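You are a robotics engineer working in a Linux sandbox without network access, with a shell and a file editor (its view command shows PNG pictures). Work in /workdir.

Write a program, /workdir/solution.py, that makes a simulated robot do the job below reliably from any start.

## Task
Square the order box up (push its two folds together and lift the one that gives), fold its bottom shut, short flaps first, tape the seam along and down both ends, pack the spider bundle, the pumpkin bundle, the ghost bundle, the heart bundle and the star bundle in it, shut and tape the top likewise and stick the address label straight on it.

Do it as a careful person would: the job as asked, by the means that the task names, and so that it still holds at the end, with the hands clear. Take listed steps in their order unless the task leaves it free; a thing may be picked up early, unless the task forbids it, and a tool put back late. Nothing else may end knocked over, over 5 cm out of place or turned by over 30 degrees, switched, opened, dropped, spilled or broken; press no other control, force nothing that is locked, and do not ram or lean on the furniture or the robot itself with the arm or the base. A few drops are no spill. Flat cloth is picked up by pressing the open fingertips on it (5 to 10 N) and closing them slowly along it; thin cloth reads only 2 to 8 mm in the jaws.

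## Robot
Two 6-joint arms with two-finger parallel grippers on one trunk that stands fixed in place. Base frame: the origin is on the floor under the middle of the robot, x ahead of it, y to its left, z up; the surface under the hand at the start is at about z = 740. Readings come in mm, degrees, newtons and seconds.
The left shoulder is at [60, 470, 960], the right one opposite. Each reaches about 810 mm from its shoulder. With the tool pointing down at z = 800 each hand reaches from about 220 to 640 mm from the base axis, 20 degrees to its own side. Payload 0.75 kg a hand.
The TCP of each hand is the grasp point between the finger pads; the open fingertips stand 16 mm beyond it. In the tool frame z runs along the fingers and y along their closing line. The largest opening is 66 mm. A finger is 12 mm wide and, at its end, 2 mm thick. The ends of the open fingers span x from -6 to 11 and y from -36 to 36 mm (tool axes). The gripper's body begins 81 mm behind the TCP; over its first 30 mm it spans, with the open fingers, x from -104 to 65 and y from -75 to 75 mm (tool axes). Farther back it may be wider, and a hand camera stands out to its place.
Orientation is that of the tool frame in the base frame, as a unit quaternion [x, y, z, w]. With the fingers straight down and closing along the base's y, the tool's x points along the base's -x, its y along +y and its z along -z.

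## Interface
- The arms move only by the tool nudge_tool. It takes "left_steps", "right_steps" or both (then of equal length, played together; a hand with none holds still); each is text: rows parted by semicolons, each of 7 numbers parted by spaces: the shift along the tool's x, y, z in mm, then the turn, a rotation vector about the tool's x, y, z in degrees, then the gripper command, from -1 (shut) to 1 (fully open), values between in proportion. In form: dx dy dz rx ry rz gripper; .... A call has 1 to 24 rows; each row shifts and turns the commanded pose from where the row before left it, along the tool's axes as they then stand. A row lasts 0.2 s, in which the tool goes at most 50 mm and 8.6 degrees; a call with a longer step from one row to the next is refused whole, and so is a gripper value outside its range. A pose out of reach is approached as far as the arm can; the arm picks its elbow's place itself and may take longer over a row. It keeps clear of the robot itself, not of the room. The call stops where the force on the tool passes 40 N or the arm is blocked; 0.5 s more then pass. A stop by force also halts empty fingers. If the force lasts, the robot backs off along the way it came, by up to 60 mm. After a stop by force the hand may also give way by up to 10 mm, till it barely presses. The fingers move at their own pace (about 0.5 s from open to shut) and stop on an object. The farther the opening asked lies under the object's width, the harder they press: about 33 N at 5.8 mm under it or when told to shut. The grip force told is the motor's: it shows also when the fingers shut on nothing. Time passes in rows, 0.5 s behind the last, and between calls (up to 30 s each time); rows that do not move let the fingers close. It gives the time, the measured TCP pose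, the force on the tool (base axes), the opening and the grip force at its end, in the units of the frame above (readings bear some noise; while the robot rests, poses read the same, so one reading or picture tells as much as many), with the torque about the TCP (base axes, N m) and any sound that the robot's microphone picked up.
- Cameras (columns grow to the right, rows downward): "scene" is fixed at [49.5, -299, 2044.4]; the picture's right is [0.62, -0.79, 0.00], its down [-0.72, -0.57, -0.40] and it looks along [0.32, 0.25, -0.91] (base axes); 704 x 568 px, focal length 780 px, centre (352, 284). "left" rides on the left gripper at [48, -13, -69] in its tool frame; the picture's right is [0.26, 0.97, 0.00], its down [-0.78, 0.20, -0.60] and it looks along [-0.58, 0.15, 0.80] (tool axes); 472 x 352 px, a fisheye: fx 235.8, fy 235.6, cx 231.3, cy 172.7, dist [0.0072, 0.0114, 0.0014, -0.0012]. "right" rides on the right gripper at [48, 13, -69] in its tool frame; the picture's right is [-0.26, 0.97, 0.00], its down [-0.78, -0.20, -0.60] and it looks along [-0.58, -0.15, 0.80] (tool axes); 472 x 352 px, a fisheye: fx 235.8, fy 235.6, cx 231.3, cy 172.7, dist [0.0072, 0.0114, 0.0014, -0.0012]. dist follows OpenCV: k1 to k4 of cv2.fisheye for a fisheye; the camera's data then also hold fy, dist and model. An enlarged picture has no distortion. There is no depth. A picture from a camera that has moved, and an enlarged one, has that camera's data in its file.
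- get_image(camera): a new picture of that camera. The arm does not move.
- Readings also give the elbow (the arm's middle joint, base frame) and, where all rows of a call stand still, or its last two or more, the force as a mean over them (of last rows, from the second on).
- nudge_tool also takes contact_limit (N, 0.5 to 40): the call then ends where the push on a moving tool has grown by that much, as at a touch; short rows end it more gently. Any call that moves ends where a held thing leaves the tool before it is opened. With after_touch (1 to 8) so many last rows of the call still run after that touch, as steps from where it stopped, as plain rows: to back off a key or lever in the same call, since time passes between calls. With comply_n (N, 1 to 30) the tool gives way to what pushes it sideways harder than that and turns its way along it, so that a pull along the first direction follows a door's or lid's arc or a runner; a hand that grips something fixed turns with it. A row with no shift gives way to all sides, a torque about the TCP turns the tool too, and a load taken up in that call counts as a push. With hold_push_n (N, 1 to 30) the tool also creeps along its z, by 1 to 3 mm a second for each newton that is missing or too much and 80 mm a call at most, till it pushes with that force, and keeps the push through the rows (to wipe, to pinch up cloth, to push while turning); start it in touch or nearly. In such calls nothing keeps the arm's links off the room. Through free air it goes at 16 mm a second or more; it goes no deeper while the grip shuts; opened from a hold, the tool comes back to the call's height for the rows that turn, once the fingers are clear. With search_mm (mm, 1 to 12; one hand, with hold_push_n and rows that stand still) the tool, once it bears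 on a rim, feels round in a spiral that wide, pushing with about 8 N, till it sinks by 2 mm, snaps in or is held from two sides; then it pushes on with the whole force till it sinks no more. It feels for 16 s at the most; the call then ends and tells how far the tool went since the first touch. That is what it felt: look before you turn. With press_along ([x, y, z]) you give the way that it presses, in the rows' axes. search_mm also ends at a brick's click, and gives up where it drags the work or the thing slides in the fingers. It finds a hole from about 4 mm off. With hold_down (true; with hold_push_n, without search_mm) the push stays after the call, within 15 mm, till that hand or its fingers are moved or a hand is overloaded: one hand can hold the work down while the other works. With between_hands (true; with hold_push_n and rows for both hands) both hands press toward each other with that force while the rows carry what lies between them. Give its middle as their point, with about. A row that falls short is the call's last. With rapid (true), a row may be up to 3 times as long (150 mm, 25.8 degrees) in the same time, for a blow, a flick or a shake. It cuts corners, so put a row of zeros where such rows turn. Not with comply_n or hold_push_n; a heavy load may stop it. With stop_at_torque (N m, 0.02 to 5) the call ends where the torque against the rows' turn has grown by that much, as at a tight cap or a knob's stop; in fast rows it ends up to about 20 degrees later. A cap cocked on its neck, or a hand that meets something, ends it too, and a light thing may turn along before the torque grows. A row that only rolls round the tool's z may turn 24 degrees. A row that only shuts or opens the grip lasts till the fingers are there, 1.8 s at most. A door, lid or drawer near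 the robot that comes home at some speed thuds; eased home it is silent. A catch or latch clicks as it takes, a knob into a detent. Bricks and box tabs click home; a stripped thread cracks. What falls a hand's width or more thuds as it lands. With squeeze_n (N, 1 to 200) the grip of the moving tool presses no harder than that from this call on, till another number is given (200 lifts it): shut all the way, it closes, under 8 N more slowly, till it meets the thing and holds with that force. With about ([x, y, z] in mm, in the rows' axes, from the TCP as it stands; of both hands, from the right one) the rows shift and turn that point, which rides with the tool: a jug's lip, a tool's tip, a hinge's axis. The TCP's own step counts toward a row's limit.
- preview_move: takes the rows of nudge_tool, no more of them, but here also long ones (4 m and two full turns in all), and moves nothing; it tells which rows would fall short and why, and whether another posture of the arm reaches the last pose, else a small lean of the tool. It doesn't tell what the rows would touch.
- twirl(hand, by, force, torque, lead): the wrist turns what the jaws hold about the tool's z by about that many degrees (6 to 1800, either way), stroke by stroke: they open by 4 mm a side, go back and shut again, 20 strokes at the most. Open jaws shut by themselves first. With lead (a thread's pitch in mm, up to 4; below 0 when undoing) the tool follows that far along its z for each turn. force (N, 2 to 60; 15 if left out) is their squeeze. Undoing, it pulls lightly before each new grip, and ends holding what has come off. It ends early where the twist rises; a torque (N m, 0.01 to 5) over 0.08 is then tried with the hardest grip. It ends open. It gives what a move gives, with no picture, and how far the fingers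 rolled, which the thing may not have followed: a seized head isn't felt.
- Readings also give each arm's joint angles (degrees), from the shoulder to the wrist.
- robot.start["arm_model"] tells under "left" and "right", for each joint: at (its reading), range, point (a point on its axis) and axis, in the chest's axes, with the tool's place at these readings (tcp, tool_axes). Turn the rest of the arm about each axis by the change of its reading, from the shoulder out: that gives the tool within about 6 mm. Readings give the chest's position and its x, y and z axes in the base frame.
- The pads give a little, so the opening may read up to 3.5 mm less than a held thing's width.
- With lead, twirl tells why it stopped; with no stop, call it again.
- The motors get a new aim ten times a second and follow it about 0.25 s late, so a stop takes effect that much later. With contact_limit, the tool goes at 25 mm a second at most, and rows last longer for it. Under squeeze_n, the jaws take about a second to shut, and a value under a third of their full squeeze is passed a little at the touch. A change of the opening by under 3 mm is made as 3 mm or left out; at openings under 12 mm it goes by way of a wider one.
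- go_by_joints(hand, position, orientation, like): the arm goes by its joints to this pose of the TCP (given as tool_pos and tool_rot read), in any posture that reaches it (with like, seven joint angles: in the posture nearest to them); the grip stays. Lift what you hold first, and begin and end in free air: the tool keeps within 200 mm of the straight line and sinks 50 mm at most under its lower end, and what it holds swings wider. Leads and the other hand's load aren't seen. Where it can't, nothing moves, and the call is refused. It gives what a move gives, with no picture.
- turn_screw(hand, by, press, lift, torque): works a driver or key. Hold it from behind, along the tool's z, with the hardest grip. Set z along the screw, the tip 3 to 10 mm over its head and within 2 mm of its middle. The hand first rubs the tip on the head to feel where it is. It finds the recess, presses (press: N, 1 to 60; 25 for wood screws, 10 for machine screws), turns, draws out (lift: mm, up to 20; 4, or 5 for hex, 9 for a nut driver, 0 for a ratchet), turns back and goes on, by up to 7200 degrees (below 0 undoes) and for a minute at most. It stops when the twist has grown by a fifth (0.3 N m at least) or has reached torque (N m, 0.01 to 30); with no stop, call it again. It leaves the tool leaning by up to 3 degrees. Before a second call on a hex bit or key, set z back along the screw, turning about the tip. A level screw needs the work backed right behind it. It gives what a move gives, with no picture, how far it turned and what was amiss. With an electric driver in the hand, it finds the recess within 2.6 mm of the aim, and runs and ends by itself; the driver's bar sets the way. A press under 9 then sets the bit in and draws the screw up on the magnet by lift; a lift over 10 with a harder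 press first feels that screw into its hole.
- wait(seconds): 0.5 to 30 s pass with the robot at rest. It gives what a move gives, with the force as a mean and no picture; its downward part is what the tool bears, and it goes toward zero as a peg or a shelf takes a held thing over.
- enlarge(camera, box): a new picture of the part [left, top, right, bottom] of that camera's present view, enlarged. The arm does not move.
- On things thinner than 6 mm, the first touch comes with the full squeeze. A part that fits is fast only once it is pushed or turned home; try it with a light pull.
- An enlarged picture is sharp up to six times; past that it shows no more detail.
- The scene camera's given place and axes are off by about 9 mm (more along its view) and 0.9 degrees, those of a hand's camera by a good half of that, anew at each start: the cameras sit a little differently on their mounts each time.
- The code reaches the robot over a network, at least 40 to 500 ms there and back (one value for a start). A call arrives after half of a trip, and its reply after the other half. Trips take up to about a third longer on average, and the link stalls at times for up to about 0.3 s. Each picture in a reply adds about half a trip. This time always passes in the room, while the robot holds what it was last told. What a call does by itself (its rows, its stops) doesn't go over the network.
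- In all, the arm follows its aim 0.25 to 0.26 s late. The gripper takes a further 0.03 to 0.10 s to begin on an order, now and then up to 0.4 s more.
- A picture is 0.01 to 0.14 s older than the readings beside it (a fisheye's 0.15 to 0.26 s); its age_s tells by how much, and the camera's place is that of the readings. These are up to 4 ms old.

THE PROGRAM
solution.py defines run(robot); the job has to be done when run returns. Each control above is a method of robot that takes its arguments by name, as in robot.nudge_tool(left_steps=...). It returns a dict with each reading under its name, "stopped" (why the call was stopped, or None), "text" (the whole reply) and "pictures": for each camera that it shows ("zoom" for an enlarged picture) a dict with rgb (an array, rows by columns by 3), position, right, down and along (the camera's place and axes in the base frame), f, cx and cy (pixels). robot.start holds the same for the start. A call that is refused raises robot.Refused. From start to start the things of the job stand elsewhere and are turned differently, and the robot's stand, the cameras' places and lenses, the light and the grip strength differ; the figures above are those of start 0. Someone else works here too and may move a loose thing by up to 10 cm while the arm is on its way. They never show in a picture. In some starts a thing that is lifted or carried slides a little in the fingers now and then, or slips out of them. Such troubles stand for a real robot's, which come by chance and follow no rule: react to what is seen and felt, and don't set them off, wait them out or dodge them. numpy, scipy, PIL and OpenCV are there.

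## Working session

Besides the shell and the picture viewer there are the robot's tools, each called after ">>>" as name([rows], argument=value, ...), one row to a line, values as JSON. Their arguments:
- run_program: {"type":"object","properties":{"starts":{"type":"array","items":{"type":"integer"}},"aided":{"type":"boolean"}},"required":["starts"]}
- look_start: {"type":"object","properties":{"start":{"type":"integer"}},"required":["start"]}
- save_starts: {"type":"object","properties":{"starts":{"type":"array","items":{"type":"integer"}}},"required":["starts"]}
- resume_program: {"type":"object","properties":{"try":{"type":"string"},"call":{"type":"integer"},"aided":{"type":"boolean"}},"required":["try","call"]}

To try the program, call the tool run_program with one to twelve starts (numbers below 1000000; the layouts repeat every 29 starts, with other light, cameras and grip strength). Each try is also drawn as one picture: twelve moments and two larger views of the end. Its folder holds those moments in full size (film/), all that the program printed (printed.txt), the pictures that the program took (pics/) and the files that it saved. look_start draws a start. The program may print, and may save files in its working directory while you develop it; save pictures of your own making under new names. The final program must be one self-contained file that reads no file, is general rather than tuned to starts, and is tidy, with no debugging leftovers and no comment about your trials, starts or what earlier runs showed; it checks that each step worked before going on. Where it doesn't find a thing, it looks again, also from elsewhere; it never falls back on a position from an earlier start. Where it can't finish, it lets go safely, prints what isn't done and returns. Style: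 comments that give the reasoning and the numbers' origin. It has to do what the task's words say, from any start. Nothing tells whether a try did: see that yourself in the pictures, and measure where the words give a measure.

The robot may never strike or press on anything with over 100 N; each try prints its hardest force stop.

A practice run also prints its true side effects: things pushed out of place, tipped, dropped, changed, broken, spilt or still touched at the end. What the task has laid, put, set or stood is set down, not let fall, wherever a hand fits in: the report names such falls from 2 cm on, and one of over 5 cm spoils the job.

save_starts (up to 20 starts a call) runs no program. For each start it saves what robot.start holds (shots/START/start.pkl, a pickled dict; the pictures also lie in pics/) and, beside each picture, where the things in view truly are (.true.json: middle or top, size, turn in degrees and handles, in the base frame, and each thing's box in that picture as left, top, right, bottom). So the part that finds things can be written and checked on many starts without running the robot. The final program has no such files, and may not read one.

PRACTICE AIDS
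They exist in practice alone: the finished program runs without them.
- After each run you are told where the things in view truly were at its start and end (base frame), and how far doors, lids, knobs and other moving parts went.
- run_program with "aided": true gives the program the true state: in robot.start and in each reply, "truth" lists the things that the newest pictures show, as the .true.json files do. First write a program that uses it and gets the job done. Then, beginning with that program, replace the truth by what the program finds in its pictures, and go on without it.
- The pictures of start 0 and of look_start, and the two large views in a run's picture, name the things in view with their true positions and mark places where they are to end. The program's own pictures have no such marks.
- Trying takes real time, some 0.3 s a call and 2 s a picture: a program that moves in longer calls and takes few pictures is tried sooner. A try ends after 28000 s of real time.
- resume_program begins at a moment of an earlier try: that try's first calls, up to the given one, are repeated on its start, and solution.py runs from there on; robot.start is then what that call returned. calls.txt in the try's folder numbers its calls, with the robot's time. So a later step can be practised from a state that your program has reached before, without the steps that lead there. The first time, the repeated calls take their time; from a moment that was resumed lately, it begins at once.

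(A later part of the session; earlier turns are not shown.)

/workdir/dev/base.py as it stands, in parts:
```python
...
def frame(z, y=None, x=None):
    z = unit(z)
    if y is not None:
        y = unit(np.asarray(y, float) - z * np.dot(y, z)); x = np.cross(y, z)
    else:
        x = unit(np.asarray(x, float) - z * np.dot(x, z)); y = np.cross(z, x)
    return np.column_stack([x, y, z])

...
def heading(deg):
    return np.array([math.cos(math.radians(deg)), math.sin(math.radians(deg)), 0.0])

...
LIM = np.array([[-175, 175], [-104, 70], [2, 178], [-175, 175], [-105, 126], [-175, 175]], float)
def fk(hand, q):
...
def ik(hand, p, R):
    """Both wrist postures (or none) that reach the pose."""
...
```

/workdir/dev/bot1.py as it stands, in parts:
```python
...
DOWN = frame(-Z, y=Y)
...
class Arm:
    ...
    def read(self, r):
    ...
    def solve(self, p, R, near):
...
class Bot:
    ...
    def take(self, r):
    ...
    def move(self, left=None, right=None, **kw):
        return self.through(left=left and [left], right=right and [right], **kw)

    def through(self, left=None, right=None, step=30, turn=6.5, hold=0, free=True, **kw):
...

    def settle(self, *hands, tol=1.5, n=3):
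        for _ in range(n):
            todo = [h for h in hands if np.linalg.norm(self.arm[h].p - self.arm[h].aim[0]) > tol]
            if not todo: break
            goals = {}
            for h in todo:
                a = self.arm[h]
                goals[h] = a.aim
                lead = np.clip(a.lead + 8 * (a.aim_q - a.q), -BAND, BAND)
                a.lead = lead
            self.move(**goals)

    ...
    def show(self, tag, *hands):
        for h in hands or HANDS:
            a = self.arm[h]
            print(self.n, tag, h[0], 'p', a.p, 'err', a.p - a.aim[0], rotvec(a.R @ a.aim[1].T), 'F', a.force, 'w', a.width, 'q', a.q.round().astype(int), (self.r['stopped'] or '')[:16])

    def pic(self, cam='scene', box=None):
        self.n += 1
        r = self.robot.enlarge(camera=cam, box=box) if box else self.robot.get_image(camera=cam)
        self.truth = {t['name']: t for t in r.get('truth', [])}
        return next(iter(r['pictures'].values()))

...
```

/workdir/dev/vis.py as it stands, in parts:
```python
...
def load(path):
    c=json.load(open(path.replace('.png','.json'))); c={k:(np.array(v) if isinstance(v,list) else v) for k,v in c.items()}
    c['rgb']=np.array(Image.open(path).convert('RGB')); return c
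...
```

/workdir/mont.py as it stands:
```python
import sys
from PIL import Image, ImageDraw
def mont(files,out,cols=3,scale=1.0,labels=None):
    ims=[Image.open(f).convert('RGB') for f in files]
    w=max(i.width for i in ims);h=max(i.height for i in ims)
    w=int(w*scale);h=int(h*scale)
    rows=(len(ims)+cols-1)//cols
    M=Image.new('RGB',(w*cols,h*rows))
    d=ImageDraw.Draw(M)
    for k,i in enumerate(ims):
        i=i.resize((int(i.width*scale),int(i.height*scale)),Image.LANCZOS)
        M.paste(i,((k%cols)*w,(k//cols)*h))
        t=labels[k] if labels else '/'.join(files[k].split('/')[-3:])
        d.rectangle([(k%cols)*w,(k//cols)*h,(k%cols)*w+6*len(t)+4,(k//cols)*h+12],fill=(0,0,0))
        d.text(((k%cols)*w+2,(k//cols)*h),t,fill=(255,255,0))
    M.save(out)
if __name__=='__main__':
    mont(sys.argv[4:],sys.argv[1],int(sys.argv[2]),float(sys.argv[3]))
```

```bash
cd /workdir && cat dev/e2.py && cat dev/e3.py && cat shots/0/pics/*scene.true.json | head -c 6000; ls runs/012_start2 runs/012_start2/*
```

```text
def main(robot):
    b=Bot(robot); b.resume('011_start2',25)
    b.pic('scene'); c,u,v=box_now(b)
    RL=b.L.aim[1]; RR=b.R.aim[1]
    def arc(th,r=150): 
        t=math.radians(th); return c+(110+r*math.cos(t))*u+(3.5+r*math.sin(t))*Z
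    print(b.R.p+16*b.R.R[:,2]-arc(75))
    b.move(right=tip(arc(78),RR,F=-10*Z-3*u),step=6,free=False); b.show('press','right')
    b.move(left=(b.L.aim[0]-30*u+30*Z,RL)); b.move(left=([380,230,950],RL))
    b.pic('scene'); b.parts()
    for ths in ((85,90),(100,110,120),(130,140)):
        b.through(right=[tip(arc(th),RR,F=-8*Z-2*u) for th in ths],step=6,free=False); b.show('arc %d'%ths[-1],'right')
        b.pic('scene'); b.parts()
    for ths in ((130,120,110),(100,90)):
        b.through(right=[tip(arc(th),RR,F=-5*Z) for th in ths],step=6,free=False); b.show('arc %d'%ths[-1],'right')
        b.pic('scene'); b.parts()
    b.move(right=(b.R.aim[0]+10*u+30*Z,RR),step=8)
    b.pic('scene'); b.parts()
    b.take(robot.wait(seconds=10))
    b.pic('scene'); b.parts()
import pickle
def run(robot):
    b=Bot(robot)
    rng=np.random.default_rng(1)
    log=[]
    def rec(kind):
        log.append(dict(kind=kind,cmd=dict(b.cmd),r={k:v for k,v in b.r.items() if k not in('pictures','truth')}))
    b.jump('right',[350,-250,1000],DOWN); b.jump('left',[350,250,1000],DOWN); rec('jump')
    def sample(h):
        s=1 if h=='left' else -1
        while True:
            p=np.array([rng.uniform(300,520),s*rng.uniform(110,330),rng.uniform(880,1080)])
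            a=p-SHOULDER[h]; a[2]=0; a=unit(a)
            R=rot(np.cross(a,Z),rng.uniform(-10,60))@rot(a,rng.uniform(-25,25))@rot(Z,rng.uniform(-90,90)-s*30)@DOWN
            try:
                p0,R0=b.cmd[h]; v=Rot.from_matrix(R0.T@R).as_rotvec()
                path=[(p0+(p-p0)*t,R0@Rot.from_rotvec(v*t).as_matrix(),1) for t in np.linspace(0,1,12)]
                b.check(h,path)
                if all(ik(h,a_,b_)[0][4]>22 and margin(ik(h,a_,b_)[0])>6 for a_,b_,_ in path): return p,R
            except RuntimeError: pass
    for k in range(22):
        b.move(left=sample('left'),right=sample('right')); rec('big')
        if k%4==0:
            b.take(robot.wait(seconds=1.5)); rec('wait')
        d=unit(rng.normal(size=3))*rng.choice([4,8,15])
        try:
            b.move(left=(b.cmd['left'][0]+d,b.cmd['left'][1]),right=(b.cmd['right'][0]+d,b.cmd['right'][1]),hold=2); rec('small')
        except RuntimeError: pass
    pickle.dump(log,open('ident.pkl','wb'))
{"time_s": 0.0, "things": [{"name": "order box", "centre": [457.0, -23.0, 742.0], "size": [220.0, 91.0, 4.0], "yaw": -78.0, "tilt": 0, "foot_top_z": [740.0, 743.0]}, {"name": "spider bundle", "centre": [563.0, 216.0, 769.0], "size": [80.0, 55.0, 30.0], "yaw": -96.0, "tilt": 0, "foot_top_z": [753.0, 784.0], "box": [278, 189, 322, 235]}, {"name": "order box inside", "top": [418.0, -32.0, 818.0], "size": [208.0, 138.0], "yaw": -78.0}, {"name": "pumpkin bundle", "centre": [476.0, 273.0, 769.0], "size": [55.0, 62.0, 30.0], "yaw": -96.0, "tilt": 0, "foot_top_z": [753.0, 784.0], "box": [229, 211, 267, 246]}, {"name": "ghost bundle", "centre": [466.0, 179.0, 769.0], "size": [55.0, 65.0, 30.0], "yaw": -96.0, "tilt": 0, "foot_top_z": [753.0, 784.0], "box": [259, 240, 300, 279]}, {"name": "heart bundle", "centre": [382.0,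 283.0, 769.0], "size": [61.0, 55.0, 30.0], "yaw": -96.0, "tilt": 0, "foot_top_z": [753.0, 784.0], "box": [191, 238, 229, 277]}, {"name": "star bundle", "centre": [372.0, 190.0, 769.0], "size": [58.0, 55.0, 30.0], "yaw": -96.0, "tilt": 0, "foot_top_z": [753.0, 784.0], "box": [224, 276, 256, 312]}, {"name": "address label", "centre": [652.0, -268.0, 815.0], "size": [62.0, 100.0, 0.0], "yaw": -90.0, "tilt": 0, "foot_top_z": [814.0, 816.0], "box": [523, 284, 585, 349]}, {"name": "order picking board", "centre": [468.0, 226.0, 747.0], "size": [190.0, 280.0, 14.0], "yaw": -96.0, "tilt": 0, "foot_top_z": [740.0, 753.0], "box": [173, 170, 354, 333]}, {"name": "order box left bottom flap", "centre": [371.0, -6.0, 748.0], "handles": [[347.0, -36.0, 749.0]], "moves": "turns", "axis": [0.21, -0.98, 0.03], "pivot": [408.0, 2.0, 748.0], "now": 0.0, "shut_open": [90.0, 0.0], "box": [334, 341, 377, 393]}, {"name": "order box front bottom flap", "centre": [375.0, -41.0, 742.0], "handles": [[338.0, -12.0, 742.0]], "moves": "turns", "axis": [-0.21, 0.98, 0.0], "pivot": [412.0, -33.0, 742.0], "now": 0.0, "shut_open": [90.0, 0.0], "box": [361, 363, 395, 419]}, {"name": "dust cap", "centre": [535.0, 410.0, 760.0], "size": [14.0, 14.0, 13.0], "yaw": -90.0, "tilt": 0, "foot_top_z": [753.0, 766.0]}, {"name": "order box left wall", "centre": [449.0, 11.0, 748.0], "moves": "turns", "axis": [-0.98, -0.21, 0.0], "pivot": [465.0, -62.0, 749.0], "now": 2.0, "shut_open": [90.0, 0.0], "box": [325, 294, 398, 360]}, {"name": "order box back bottom flap", "centre": [407.0, -187.0, 751.0], "handles": [[385.0, -229.0, 751.0]], "moves": "turns", "axis": [0.21, -0.98, 0.0], "pivot": [444.0, -179.0, 751.0], "now": 0.0, "shut_open": [90.0, 0.0], "box": [362, 363, 494, 457]}, {"name": "spacer ring", "centre": [535.0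, 480.0, 764.0], "size": [20.0, 20.0, 5.0], "yaw": -90.0, "tilt": 0, "foot_top_z": [761.0, 766.0]}, {"name": "focus lens", "centre": [600.0, 410.0, 763.0], "size": [20.0, 20.0, 3.0], "yaw": -90.0, "tilt": 0, "foot_top_z": [762.0, 765.0], "box": [231, 140, 242, 149]}]}runs/012_start2/calls.txt
runs/012_start2/film.png
runs/012_start2/log.pkl
runs/012_start2/printed.txt
runs/012_start2/solution.py

runs/012_start2:
calls.txt
film
film.png
log.pkl
pics
printed.txt
solution.py

runs/012_start2/film:
00_18s.png
01_23s.png
02_31s.png
03_31s.png
04_37s.png
05_39s.png
06_44s.png
07_51s.png
08_54s.png
09_56s.png
10_68s.png
11_68s.png

runs/012_start2/pics:
033_scene.json
033_scene.png
034_scene.json
034_scene.png
039_scene.json
039_scene.png
041_scene.json
041_scene.png
043_scene.json
043_scene.png
045_scene.json
045_scene.png
047_scene.json
047_scene.png
049_scene.json
049_scene.png
051_scene.json
051_scene.png
054_scene.json
054_scene.png
```

View /workdir/start0/pics/000_scene.png

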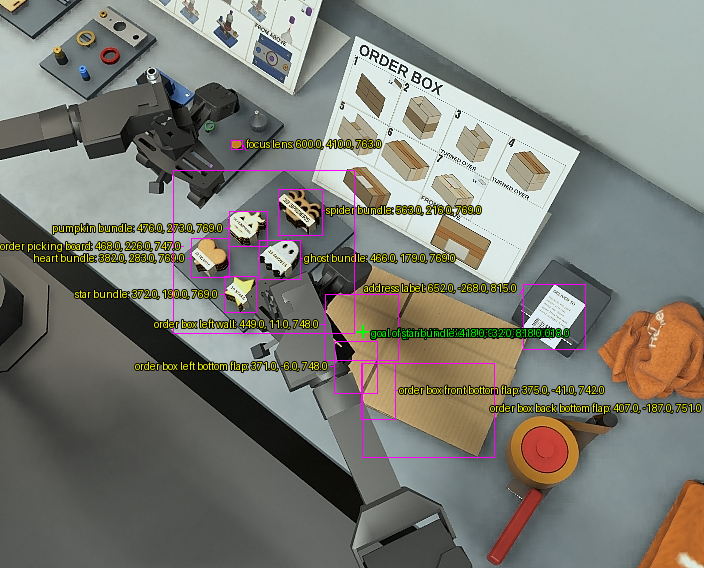

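```bash
cd /workdir && ls v pics runs/003_start0/pics runs/004_start0/pics runs/005_start0/pics; python3 -c "
import json
for s in (0,2):
  for c in ('scene','right','left'):
    t=json.load(open(f'shots/{s}/pics/000_{c}.true.json'))
    for x in t['things']:
        if 'tape' in x['name']: print(s,c,x)
"
```

```text
pics:

runs/003_start0/pics:
000_left.json
000_left.png
000_right.json
000_right.png
000_scene.json
000_scene.png
001_zoom.json
001_zoom.png
002_zoom.json
002_zoom.png
003_zoom.json
003_zoom.png
004_zoom.json
004_zoom.png
005_zoom.json
005_zoom.png
006_zoom.json
006_zoom.png
007_zoom.json
007_zoom.png
008_zoom.json
008_zoom.png
011_scene.json
011_scene.png
012_right.json
012_right.png
013_zoom.json
013_zoom.png

runs/004_start0/pics:
000_left.json
000_left.png
000_right.json
000_right.png
000_scene.json
000_scene.png
020_right.json
020_right.png
022_right.json
022_right.png
023_zoom.json
023_zoom.png
026_right.json
026_right.png
027_zoom.json
027_zoom.png
029_right.json
029_right.png
030_zoom.json
030_zoom.png
031_scene.json
031_scene.png
045_right.json
045_right.png

runs/005_start0/pics:
000_left.json
000_left.png
000_right.json
000_right.png
000_scene.json
000_scene.png
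003_left.json
003_left.png
006_left.json
006_left.png
008_left.json
008_left.png
011_left.json
011_left.png

v:
a.png
b.png
```

```bash
cd /workdir && python3 mont.py v/a.png 3 1.0 runs/004_start0/pics/02[037]_*.png runs/004_start0/pics/030_zoom.png runs/004_start0/pics/026_right.png runs/003_start0/pics/013_zoom.png
```

```text
(no output)
```

View /workdir/v/a.png

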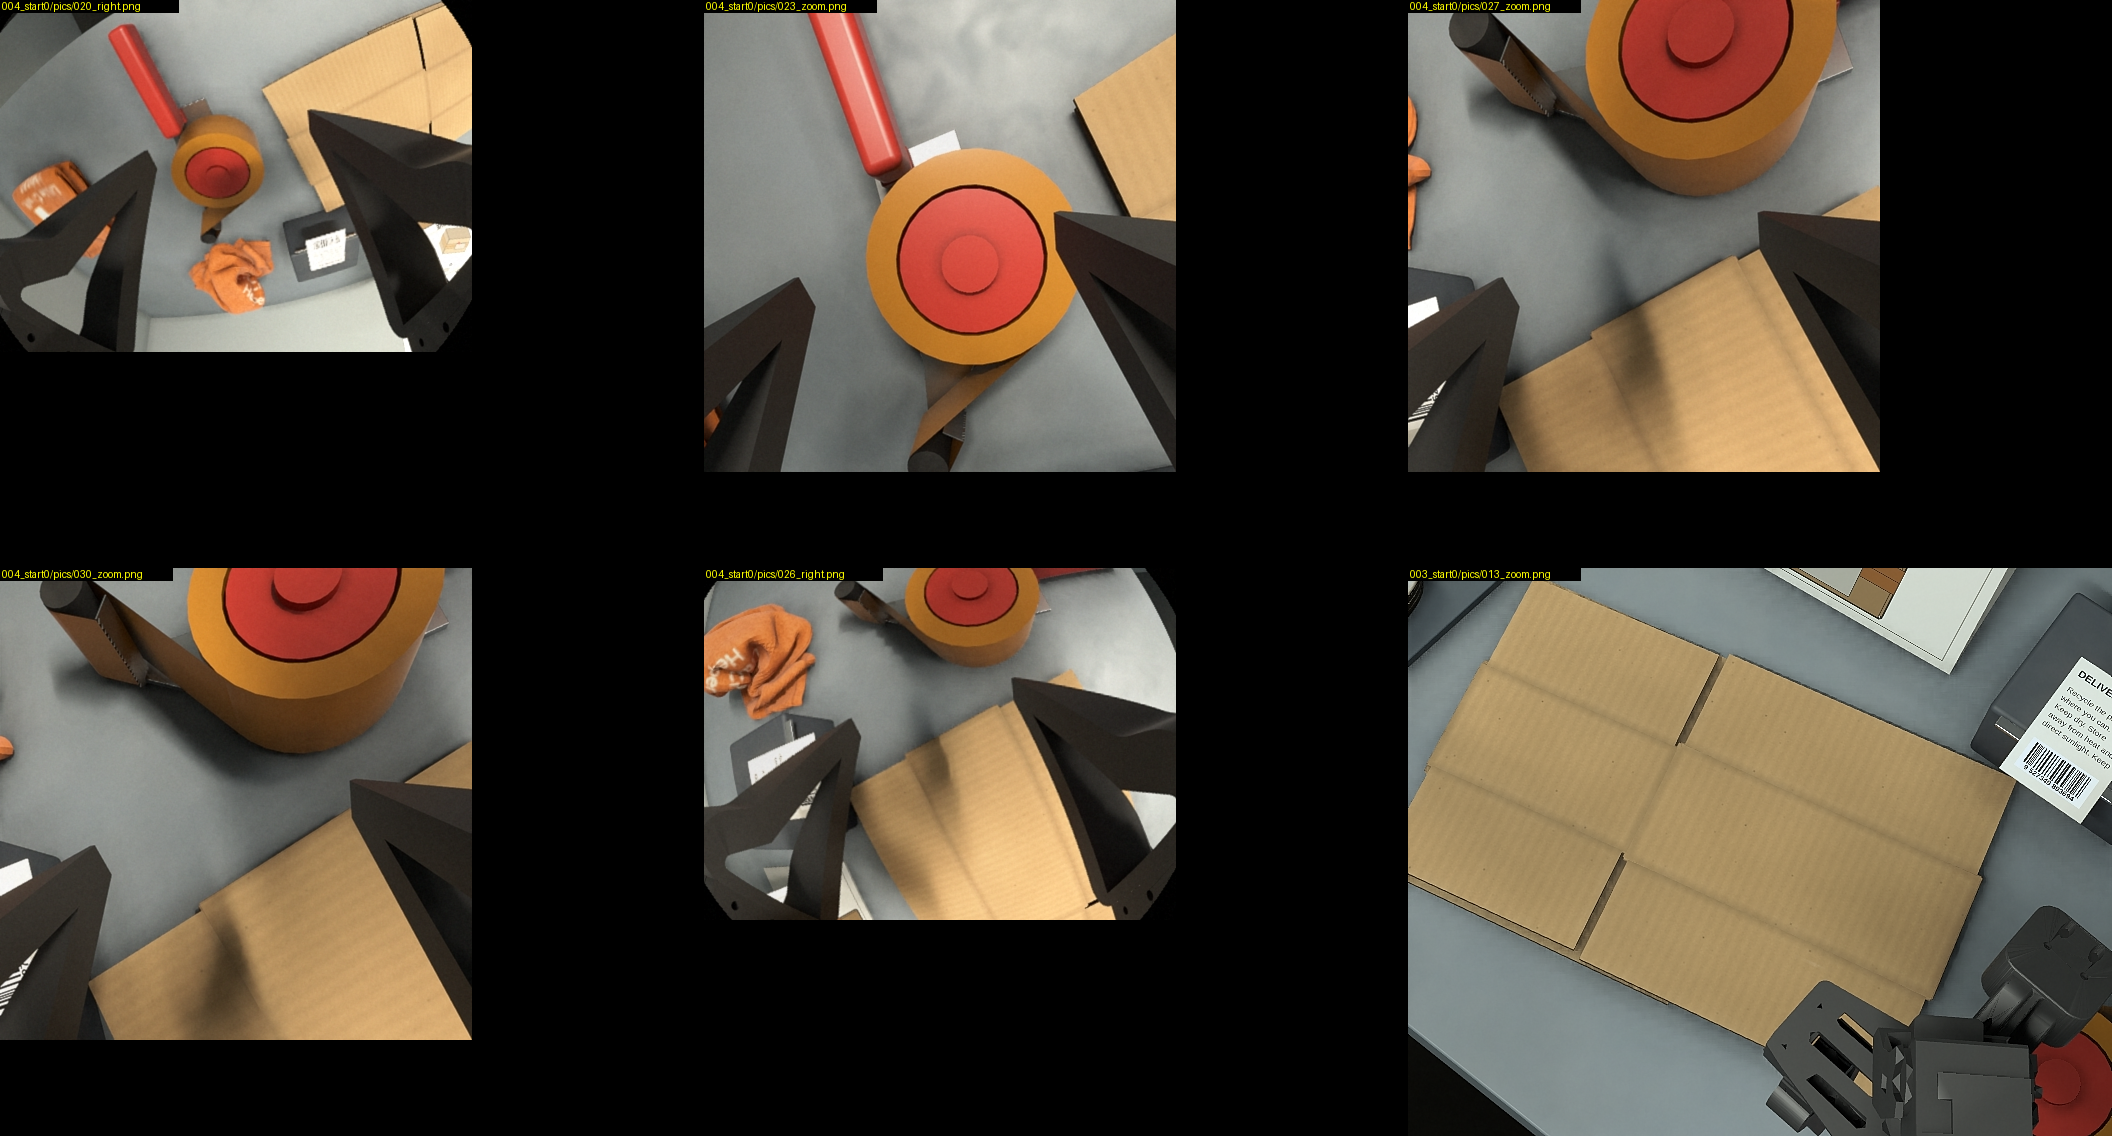

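```bash
cd /workdir && cat > dev/g1.py <<'EOF'
def gun(b):
    t=b.truth.get('red tape gun'); print('   gun',t)
    return t
def main(robot):
    b=Bot(robot)
    b.move(left=([380,300,1030],DOWN),right=([330,-470,1000],DOWN,1))
    b.pic('right'); t=gun(b)
    gx=heading(t['yaw']); gy=np.cross(Z,gx)
    h=np.array(t['handles'][0],float)+38*gx
    R=frame(-Z,x=-gx)
    b.move(right=(h+70*Z,R,0.6)); b.settle('right'); b.show('above','right'); b.pic('right')
    b.move(right=(h-8*Z,R),step=15); b.settle('right'); b.show('down','right'); b.pic('right')
    b.move(right=(h-8*Z,R,-1),hold=4,free=False); b.show('shut','right'); print(b.r['right_grasp_force']); b.pic('right'); gun(b)
    b.move(right=(h+40*Z,R),step=8,hold=3,free=False); b.show('lift','right'); b.pic('right'); gun(b)
    b.move(right=(h+200*Z,R),step=20,hold=3); b.show('lift','right'); b.pic('right'); gun(b)
    b.take(robot.wait(seconds=5)); b.pic('right'); gun(b); print(b.R.torque)
    b.pic('scene')
EOF
cat dev/base.py dev/bot1.py dev/g1.py > solution.py
```

```text
(no output)
```

>>> run_program(starts=[2], aided=true)

```text
start 2: the program ran to its end; ended at 26 s after 17 calls; force stops 0; side effects: tape gun is still touched; picture: runs/013_start2/film.png
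truly, at the start (base frame, mm): order box middle [449.0, -92.0, 742.0], turned -102.0 degrees; spider bundle middle [346.0, 327.0, 769.0], turned 8.0 degrees; order box inside top [410.0, -84.0, 818.0], turned -102.0 degrees; pumpkin bundle middle [311.0, 230.0, 769.0], turned 8.0 degrees; ghost bundle middle [404.0, 242.0, 769.0], turned 8.0 degrees; heart bundle middle [323.0, 136.0, 769.0], turned 8.0 degrees; star bundle middle [417.0, 148.0, 769.0], turned 8.0 degrees; address label middle [649.0, -312.0, 815.0], turned -86.0 degrees; order picking board middle [358.0, 233.0, 747.0], turned 8.0 degrees; order box front bottom flap middle [367.0, -75.0, 742.0], turned to 0.0 degrees (shut 90.0, open 0.0); order box left bottom flap middle [377.0, -42.0, 748.0], turned to 0.0 degrees (shut 90.0, open 0.0); order box back bottom flap middle [336.0, -222.0, 751.0], turned to 0.0 degrees (shut 90.0, open 0.0); order box left wall middle [456.0, -58.0, 748.0], turned to 2.0 degrees (shut 90.0, open 0.0); dust cap middle [535.0, 360.0, 760.0], turned -90.0 degrees; order box back wall middle [418.0, -239.0, 751.0], turned to 178.0 degrees (shut 90.0, open 0.0); spacer ring middle [535.0, 430.0, 764.0], turned -90.0 degrees
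truly, at the end (base frame, mm): order box middle [449.0, -92.0, 742.0], turned -102.0 degrees; spider bundle middle [346.0, 327.0, 769.0], turned 8.0 degrees; order box inside top [410.0, -84.0, 818.0], turned -102.0 degrees; pumpkin bundle middle [311.0, 230.0, 769.0], turned 8.0 degrees; ghost bundle middle [404.0, 242.0, 769.0], turned 8.0 degrees; heart bundle middle [323.0, 136.0, 769.0], turned 8.0 degrees; star bundle middle [417.0, 148.0, 769.0], turned 8.0 degrees; address label middle [649.0, -312.0, 815.0], turned -86.0 degrees; red tape gun middle [436.0, -469.0, 937.0], turned 13.0 degrees; order picking board middle [358.0, 233.0, 747.0], turned 8.0 degrees; dust cap middle [535.0, 360.0, 760.0], turned -90.0 degrees; order box right wall middle [411.0, -274.0, 744.0], turned to 2.0 degrees (shut 90.0, open 0.0); order box right top flap middle [490.0, -290.0, 744.0], turned to -0.0 degrees (shut 90.0, open 0.0); order box right bottom flap middle [333.0, -257.0, 744.0], turned to -0.0 degrees (shut 90.0, open 0.0); order box back wall middle [418.0, -239.0, 751.0], turned to 178.0 degrees (shut 90.0, open 0.0); order box back top flap middle [500.0, -256.0, 751.0], turned to 0.0 degrees (shut 90.0, open 0.0)
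truly, parts that move: order box front bottom flap turns from 90 (shut) to 0 (open) degrees: 0 at the start, 0 to 0 on the way, 0 at the end; order box left bottom flap turns from 90 (shut) to 0 (open) degrees: 0 at the start, 0 to 0 on the way, 0 at the end; order box back bottom flap turns from 90 (shut) to 0 (open) degrees: 0 at the start, 0 to 0 on the way, 0 at the end; order box left wall turns from 90 (shut) to 0 (open) degrees: 2 at the start, 2 to 2 on the way, 2 at the end; order box back wall turns from 90 (shut) to 0 (open) degrees: 178 at the start, 178 to 178 on the way, 178 at the end; order box back top flap turns from 90 (shut) to 0 (open) degrees: 0 at the start, 0 to 0 on the way, 0 at the end; order box right bottom flap turns from 90 (shut) to 0 (open) degrees: -0 at the start, -0 to -0 on the way, -0 at the end; order box right wall turns from 90 (shut) to 0 (open) degrees: 2 at the start, 2 to 2 on the way, 2 at the end
   gun {'name': 'red tape gun', 'centre': [438.0, -473.0, 769.0], 'size': [307.0, 125.0, 58.0], 'yaw': 10.0, 'tilt': 0, 'foot_top_z': [740.0, 798.0], 'handles': [[349.0, -506.0, 769.0]]}
5 above r p [ 385.3 -498.8  838.3] err [-1.1  0.6 -0.7] [0.1 0.2 0.2] F [ 3.9 -0.8 -2.2] w 53.0 q [ -5  10 124   0  47 -15] 
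7 down r p [ 386.8 -499.2  761.8] err [0.4 0.2 0.8] [-0.1 -0.1  0.2] F [0.1 0.  1.4] w 53.0 q [ -5  22 126   0  32 -15] 
9 shut r p [ 386.5 -499.1  760.9] err [ 0.1  0.3 -0.1] [-0.1 -0.   0.2] F [ 0.2 -0.4  4.9] w 21.6 q [ -5  22 126   0  32 -15] 
24.8
   gun {'name': 'red tape gun', 'centre': [438.0, -473.0, 769.0], 'size': [307.0, 125.0, 58.0], 'yaw': 10.0, 'tilt': 0, 'foot_top_z': [740.0, 798.0], 'handles': [[348.0, -506.0, 769.0]]}
11 lift r p [ 386.1 -498.5  805.9] err [-0.3  0.9 -3.1] [0.1 0.4 0.2] F [-0.1  0.4 -7.3] w 21.6 q [ -5  15 125   0  41 -15] 
   gun {'name': 'red tape gun', 'centre': [439.0, -470.0, 800.0], 'size': [307.0, 125.0, 58.0], 'yaw': 10.0, 'tilt': 13, 'foot_top_z': [738.0, 862.0], 'handles': [[352.0, -504.0, 820.0]]}
13 lift r p [ 387.  -498.3  965.5] err [ 0.6  1.1 -3.5] [0.1 0.7 0.2] F [-0.7 -0.9 -7.5] w 21.6 q [ -5  -3 111   0  72 -15] 
   gun {'name': 'red tape gun', 'centre': [435.0, -468.0, 934.0], 'size': [307.0, 125.0, 58.0], 'yaw': 13.0, 'tilt': 37, 'foot_top_z': [816.0, 1053.0], 'handles': [[366.0, -502.0, 990.0]]}
   gun {'name': 'red tape gun', 'centre': [436.0, -469.0, 937.0], 'size': [307.0, 125.0, 58.0], 'yaw': 13.0, 'tilt': 37, 'foot_top_z': [819.0, 1055.0], 'handles': [[367.0, -502.0, 993.0]]}
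[-0.2  0.2  0. ]
```

```bash
cd /workdir && ls runs/013_start2/pics; python3 mont.py v/a.png 3 1.0 $(ls runs/013_start2/pics/0*.png | grep -v 000_ | tail -6)
```

```text
000_left.json
000_left.png
000_right.json
000_right.png
000_scene.json
000_scene.png
002_right.json
002_right.png
007_right.json
007_right.png
009_right.json
009_right.png
012_right.json
012_right.png
014_right.json
014_right.png
017_right.json
017_right.png
020_right.json
020_right.png
021_scene.json
021_scene.png
```

View /workdir/v/a.png

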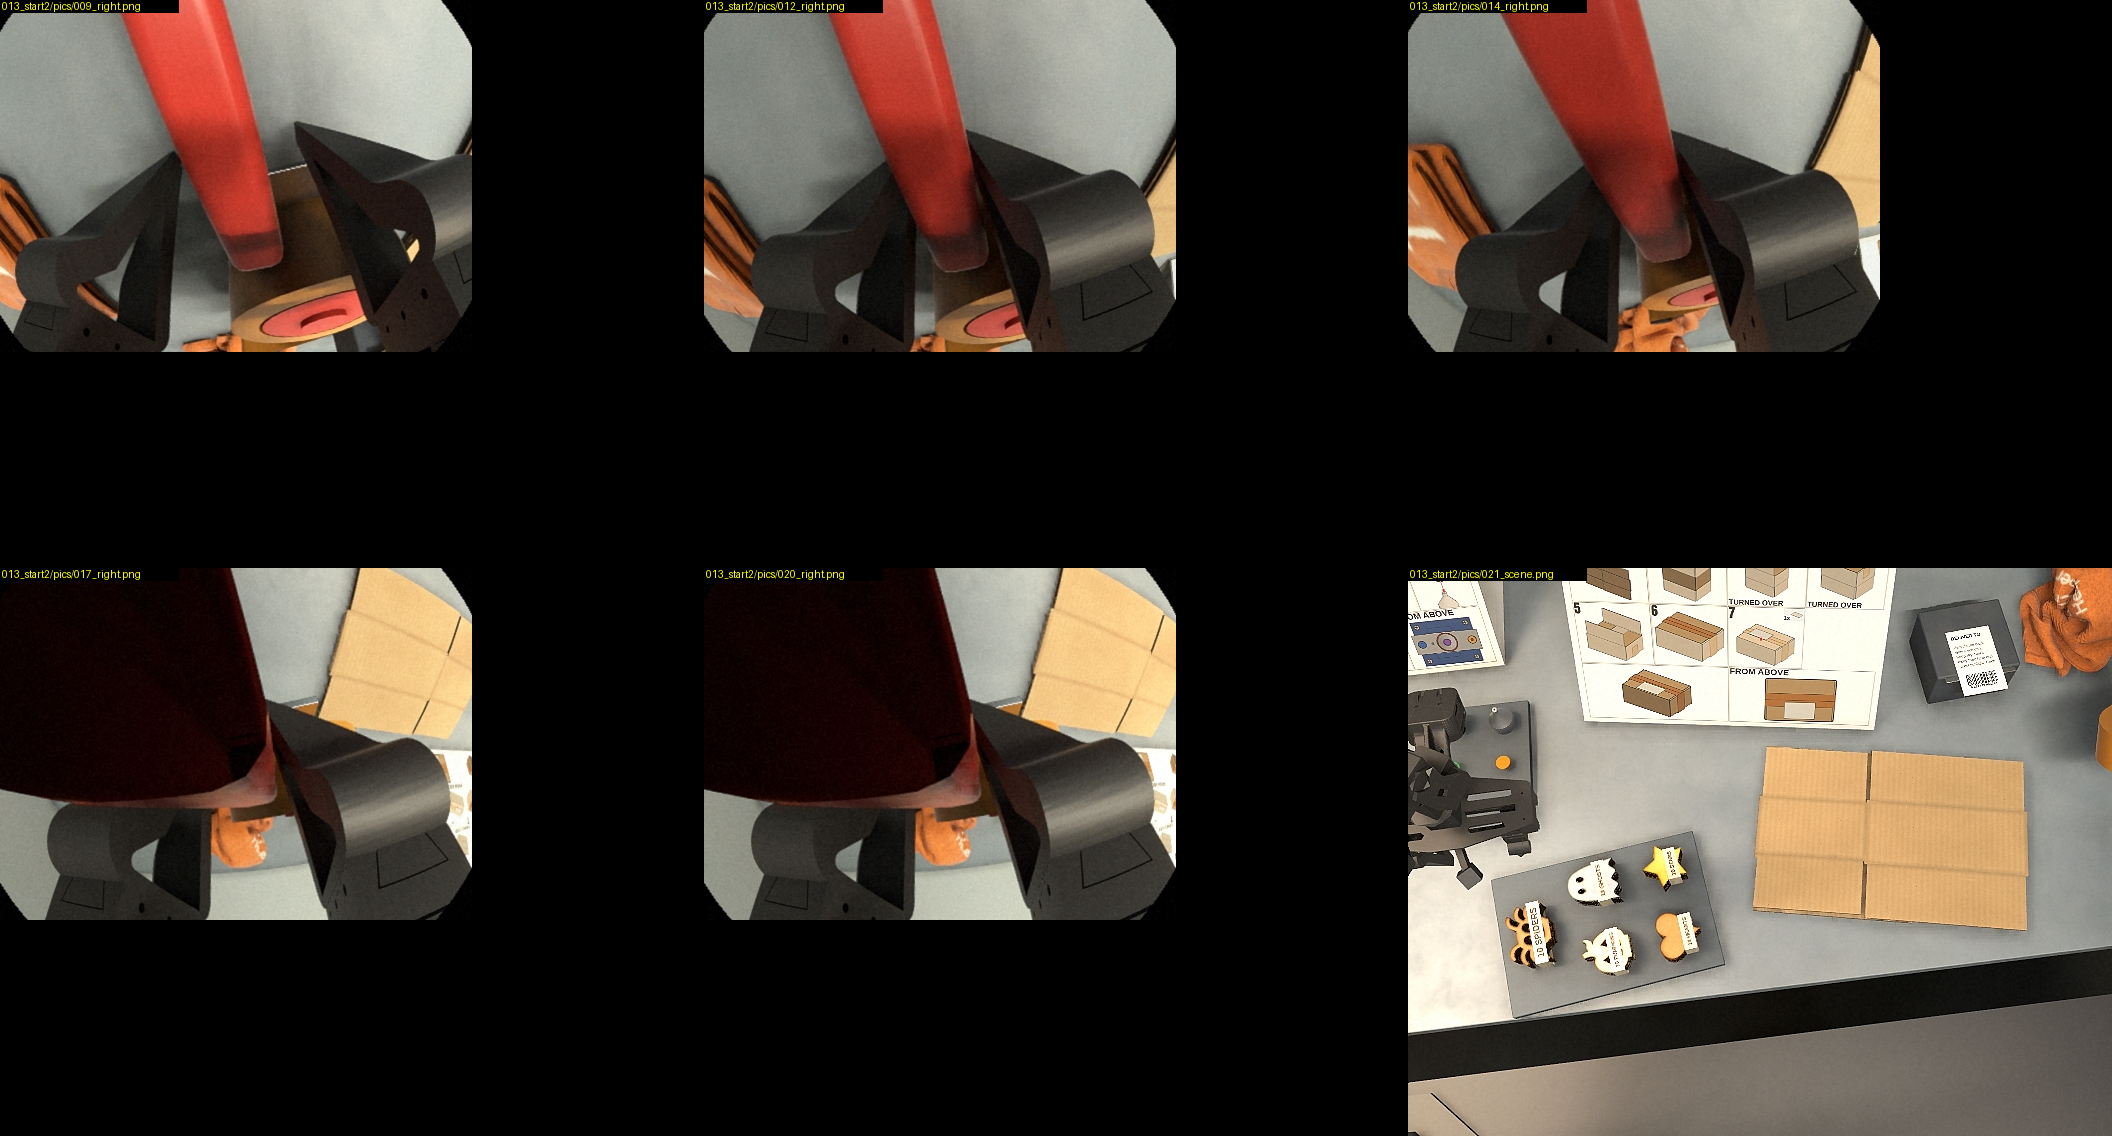

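```bash
cd /workdir
cat > dev/reach.py <<'EOF'
exec(open('dev/base.py').read())
def margin(q): return float(np.min(np.minimum(q - LIM[:, 0], LIM[:, 1] - q)))
def gunpose(roller,t,al,tau=37,flip=False):
    a=math.radians(al); gx=-Z*math.cos(a)-t*math.sin(a); gy=-t*math.cos(a)+Z*math.sin(a); gz=np.cross(gx,gy)
    T=math.radians(tau); tz=math.sin(T)*gx-math.cos(T)*gz
    return roller-197*gx+33.5*gy, frame(tz,y=-gy if flip else gy)
for flip in (False,True):
  for c in ([400,-100],[430,-150]):
    for hd in (110,130,150,170,190):
        t=heading(hd); print('flip',flip,c,hd)
        for top in (912,837):
          s=''
          for (d,z,al) in ((-125,-55,0),(-125,10,20),(0,12,40),(125,10,60),(125,-55,65),(125,-55,0)):
            p,R=gunpose(np.array([*c,top+z])+d*t,t,al,flip=flip)
            sol=ik('right',p,R)
            s+=' | '+(' '.join('%d'%x for x in sol[0][1:]) if sol else 'XX')
          print('   ',top,s)
EOF
python3 dev/reach.py
```

```text
flip False [400, -100] 110
    912  | -9 117 -30 22 -143 | -3 99 -50 51 -136 | 29 61 -62 81 -140 | XX | XX | 15 85 -50 50 -107
    837  | -3 126 -67 12 -104 | 0 110 -60 43 -120 | 31 71 -64 75 -128 | XX | XX | 19 94 -60 43 -93
flip False [400, -100] 130
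    912  | 0 105 30 24 142 | -3 99 -27 32 -171 | 12 87 -64 60 -140 | 47 44 -72 85 -154 | 55 46 -75 85 -148 | 4 100 -40 30 -127
    837  | 6 114 58 14 112 | 0 110 -43 20 -152 | 16 96 -71 55 -126 | 50 52 -73 82 -143 | 61 48 -76 83 -140 | 9 109 -62 22 -103
flip False [400, -100] 150
    912  | 14 87 47 43 115 | 1 93 17 31 133 | -2 106 -63 37 -149 | 18 94 -79 67 -137 | 28 97 -85 69 -126 | -2 110 7 20 171
    837  | 18 95 60 35 99 | 4 104 30 18 120 | 2 115 -82 33 -125 | 25 99 -84 66 -124 | 37 98 -89 69 -115 | 3 118 24 5 153
flip False [400, -100] 170
    912  | 30 62 49 63 108 | 10 81 41 46 101 | -13 118 -24 13 160 | -5 126 -91 52 -129 | 7 132 -103 59 -110 | -5 112 50 35 113
    837  | 33 72 55 55 96 | 12 93 53 37 86 | -7 127 -115 6 -107 | 4 132 -103 54 -109 | 21 133 -111 64 -93 | 0 121 70 28 89
flip False [400, -100] 190
    912  | XX | 22 63 49 65 88 | -16 120 60 31 61 | -35 150 -102 26 -132 | -16 161 -132 47 -96 | -1 108 56 59 90
    837  | 53 35 51 79 100 | 23 76 55 57 75 | -10 130 88 26 29 | -20 159 -136 38 -93 | 10 163 -144 69 -73 | 4 116 64 52 76
flip False [430, -150] 110
    912  | -8 116 -7 19 -171 | -6 102 -45 44 -144 | 20 74 -63 74 -137 | XX | XX | 9 94 -50 43 -110
    837  | -2 125 -30 4 -147 | -3 114 -59 35 -127 | 24 84 -66 69 -125 | XX | XX | 14 102 -63 36 -93
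flip False [430, -150] 130
    912  | 2 103 41 30 127 | -4 101 -12 29 170 | 4 97 -64 53 -140 | 34 68 -74 79 -145 | 42 70 -78 79 -137 | 0 107 -32 25 -139
    837  | 8 111 64 21 102 | -1 112 -23 15 -177 | 9 106 -75 48 -124 | 39 74 -76 76 -134 | 50 72 -79 78 -129 | 5 115 -61 15 -108
flip False [430, -150] 150
    912  | 16 83 49 49 110 | 1 93 29 34 118 | -8 113 -60 29 -155 | 9 107 -82 64 -133 | 20 111 -90 67 -120 | -6 114 27 22 146
    837  | 21 92 59 41 95 | 4 104 45 23 101 | -3 123 -88 25 -124 | 17 112 -89 63 -118 | 30 112 -95 67 -107 | 0 123 63 11 109
flip False [430, -150] 170
    912  | 33 56 50 69 105 | 11 80 46 52 94 | -17 122 18 13 113 | -15 137 -93 48 -128 | 0 143 -108 58 -105 | -6 114 54 43 103
    837  | 35 67 54 62 94 | 13 91 56 43 79 | -11 132 124 5 6 | -4 143 -108 52 -105 | 16 145 -117 65 -86 | 0 123 70 36 83
flip False [430, -150] 190
    912  | XX | 24 61 51 71 84 | -17 121 65 42 52 | -48 156 -90 10 -150 | -30 169 -146 38 -91 | -1 108 56 67 85
    837  | 58 24 52 86 100 | 24 74 56 63 72 | -11 131 83 37 28 | -33 167 -156 27 -82 | 9 173 -159 77 -68 | 4 116 62 60 71
flip True [400, -100] 110
    912  | -9 117 -30 22 36 | -3 99 -50 51 43 | 29 61 -62 81 39 | XX | XX | 15 85 -50 50 72
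    837  | -3 126 -67 12 75 | 0 110 -60 43 59 | 31 71 -64 75 51 | XX | XX | 19 94 -60 43 86
flip True [400, -100] 130
    912  | 0 105 30 24 -37 | -3 99 -27 32 8 | 12 87 -64 60 39 | 47 44 -72 85 25 | 55 46 -75 85 31 | 4 100 -40 30 52
    837  | 6 114 58 14 -67 | 0 110 -43 20 27 | 16 96 -71 55 53 | 50 52 -73 82 36 | 61 48 -76 83 39 | 9 109 -62 22 76
flip True [400, -100] 150
    912  | 14 87 47 43 -64 | 1 93 17 31 -46 | -2 106 -63 37 30 | 18 94 -79 67 42 | 28 97 -85 69 53 | -2 110 7 20 -8
    837  | 18 95 60 35 -80 | 4 104 30 18 -59 | 2 115 -82 33 54 | 25 99 -84 66 55 | 37 98 -89 69 64 | 3 118 24 5 -26
flip True [400, -100] 170
    912  | 30 62 49 63 -71 | 10 81 41 46 -78 | -13 118 -24 13 -19 | -5 126 -91 52 50 | 7 132 -103 59 69 | -5 112 50 35 -66
    837  | 33 72 55 55 -83 | 12 93 53 37 -93 | -7 127 -115 6 72 | 4 132 -103 54 70 | 21 133 -111 64 86 | 0 121 70 28 -90
flip True [400, -100] 190
    912  | XX | 22 63 49 65 -91 | -16 120 60 31 -118 | -35 150 -102 26 47 | -16 161 -132 47 83 | -1 108 56 59 -89
    837  | 53 35 51 79 -79 | 23 76 55 57 -104 | -10 130 88 26 -150 | -20 159 -136 38 86 | 10 163 -144 69 106 | 4 116 64 52 -103
flip True [430, -150] 110
    912  | -8 116 -7 19 8 | -6 102 -45 44 35 | 20 74 -63 74 42 | XX | XX | 9 94 -50 43 69
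    837  | -2 125 -30 4 32 | -3 114 -59 35 52 | 24 84 -66 69 54 | XX | XX | 14 102 -63 36 86
flip True [430, -150] 130
    912  | 2 103 41 30 -52 | -4 101 -12 29 -9 | 4 97 -64 53 39 | 34 68 -74 79 34 | 42 70 -78 79 42 | 0 107 -32 25 40
    837  | 8 111 64 21 -77 | -1 112 -23 15 2 | 9 106 -75 48 55 | 39 74 -76 76 45 | 50 72 -79 78 50 | 5 115 -61 15 71
flip True [430, -150] 150
    912  | 16 83 49 49 -69 | 1 93 29 34 -61 | -8 113 -60 29 24 | 9 107 -82 64 46 | 20 111 -90 67 59 | -6 114 27 22 -33
    837  | 21 92 59 41 -84 | 4 104 45 23 -78 | -3 123 -88 25 55 | 17 112 -89 63 61 | 30 112 -95 67 72 | 0 123 63 11 -70
flip True [430, -150] 170
    912  | 33 56 50 69 -74 | 11 80 46 52 -85 | -17 122 18 13 -66 | -15 137 -93 48 51 | 0 143 -108 58 74 | -6 114 54 43 -76
    837  | 35 67 54 62 -85 | 13 91 56 43 -100 | -11 132 124 5 -173 | -4 143 -108 52 74 | 16 145 -117 65 93 | 0 123 70 36 -96
flip True [430, -150] 190
    912  | XX | 24 61 51 71 -95 | -17 121 65 42 -127 | -48 156 -90 10 29 | -30 169 -146 38 88 | -1 108 56 67 -94
    837  | 58 24 52 86 -79 | 24 74 56 63 -107 | -11 131 83 37 -151 | -33 167 -156 27 97 | 9 173 -159 77 111 | 4 116 62 60 -108
```

```bash
cd /workdir && python3 - <<'EOF'
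s=open('dev/bot1.py').read()
s=s.replace("""    def settle(self""","""    def swing(self, **goals):
        paths = {}
        for h, g in goals.items():
            a = self.arm[h]
            q1 = a.solve(g[0], g[1], np.r_[a.aim_q[:3], 0, 60, 0])
            paths[h] = [(*fk(h, a.aim_q + (q1 - a.aim_q) * t)[:2], *g[2:]) for t in np.linspace(0, 1, 13)[1:]]
        return self.through(turn=8, step=40, **paths)

    def settle(self""")
open('dev/bot1.py','w').write(s)
EOF
cat > dev/gun.py <<'EOF'
def gun(b,tag=''):
    t=b.truth.get('red tape gun')
    if t:
        c,h=np.array(t['centre']),np.array(t['handles'][0])
        print('   gun',tag,t['centre'],t['handles'],'yaw',t['yaw'],'tilt',t['tilt'],t['foot_top_z'],'in tool: c',b.R.R.T@(c-b.R.p),'h',b.R.R.T@(h-b.R.p))
    for n,x in b.truth.items():
        if 'tape' in n and n!='red tape gun': print('   ',x)
    return t
def gunpose(roller,t,al,tau=45,camber=0):
    a=math.radians(al); gx=-Z*math.cos(a)-t*math.sin(a); gy=-t*math.cos(a)+Z*math.sin(a); gz=np.cross(gx,gy)
    T=math.radians(tau); tz=math.sin(T)*gx-math.cos(T)*gz
    return roller-197*gx+33.5*gy+8*tz, frame(tz,y=-gy)
EOF
cat > dev/g1.py <<'EOF'
def main(robot):
    b=Bot(robot)
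    b.move(left=([380,300,1030],DOWN),right=([330,-470,1000],DOWN,1))
    b.pic('right'); t=gun(b)
    gx=heading(t['yaw']); gy=np.cross(Z,gx)
    h=np.array(t['handles'][0],float)+38*gx
    R=frame(-Z,x=gx)
    b.swing(right=(h+100*Z,R,0.6)); b.settle('right'); b.show('above','right'); b.pic('right')
    b.move(right=(h-8*Z-6*gx,R),step=15); b.settle('right'); b.show('down','right'); b.pic('right')
    b.move(right=(h-8*Z-6*gx,R,-1),hold=4,free=False); b.show('shut','right'); print(b.r['right_grasp_force']); b.pic('right'); gun(b)
    b.move(right=(h+100*Z,R),step=8,hold=3,free=False); b.show('lift','right'); b.pic('right'); gun(b)
    b.move(right=(h+220*Z,R),step=20,hold=3); b.show('lift','right'); b.pic('right'); gun(b)
    t=heading(155)
    b.swing(right=gunpose(np.array([480,-190,880]),t,20)); b.settle('right'); b.show('ready','right'); b.pic('right'); gun(b)
    b.pic('scene'); gun(b)
    b.move(left=([420,60,860],frame([0.3,-1,-0.6],x=-Z))); b.pic('left'); gun(b)
EOF
cat dev/base.py dev/bot1.py dev/gun.py dev/g1.py > solution.py
```

```text
(no output)
```

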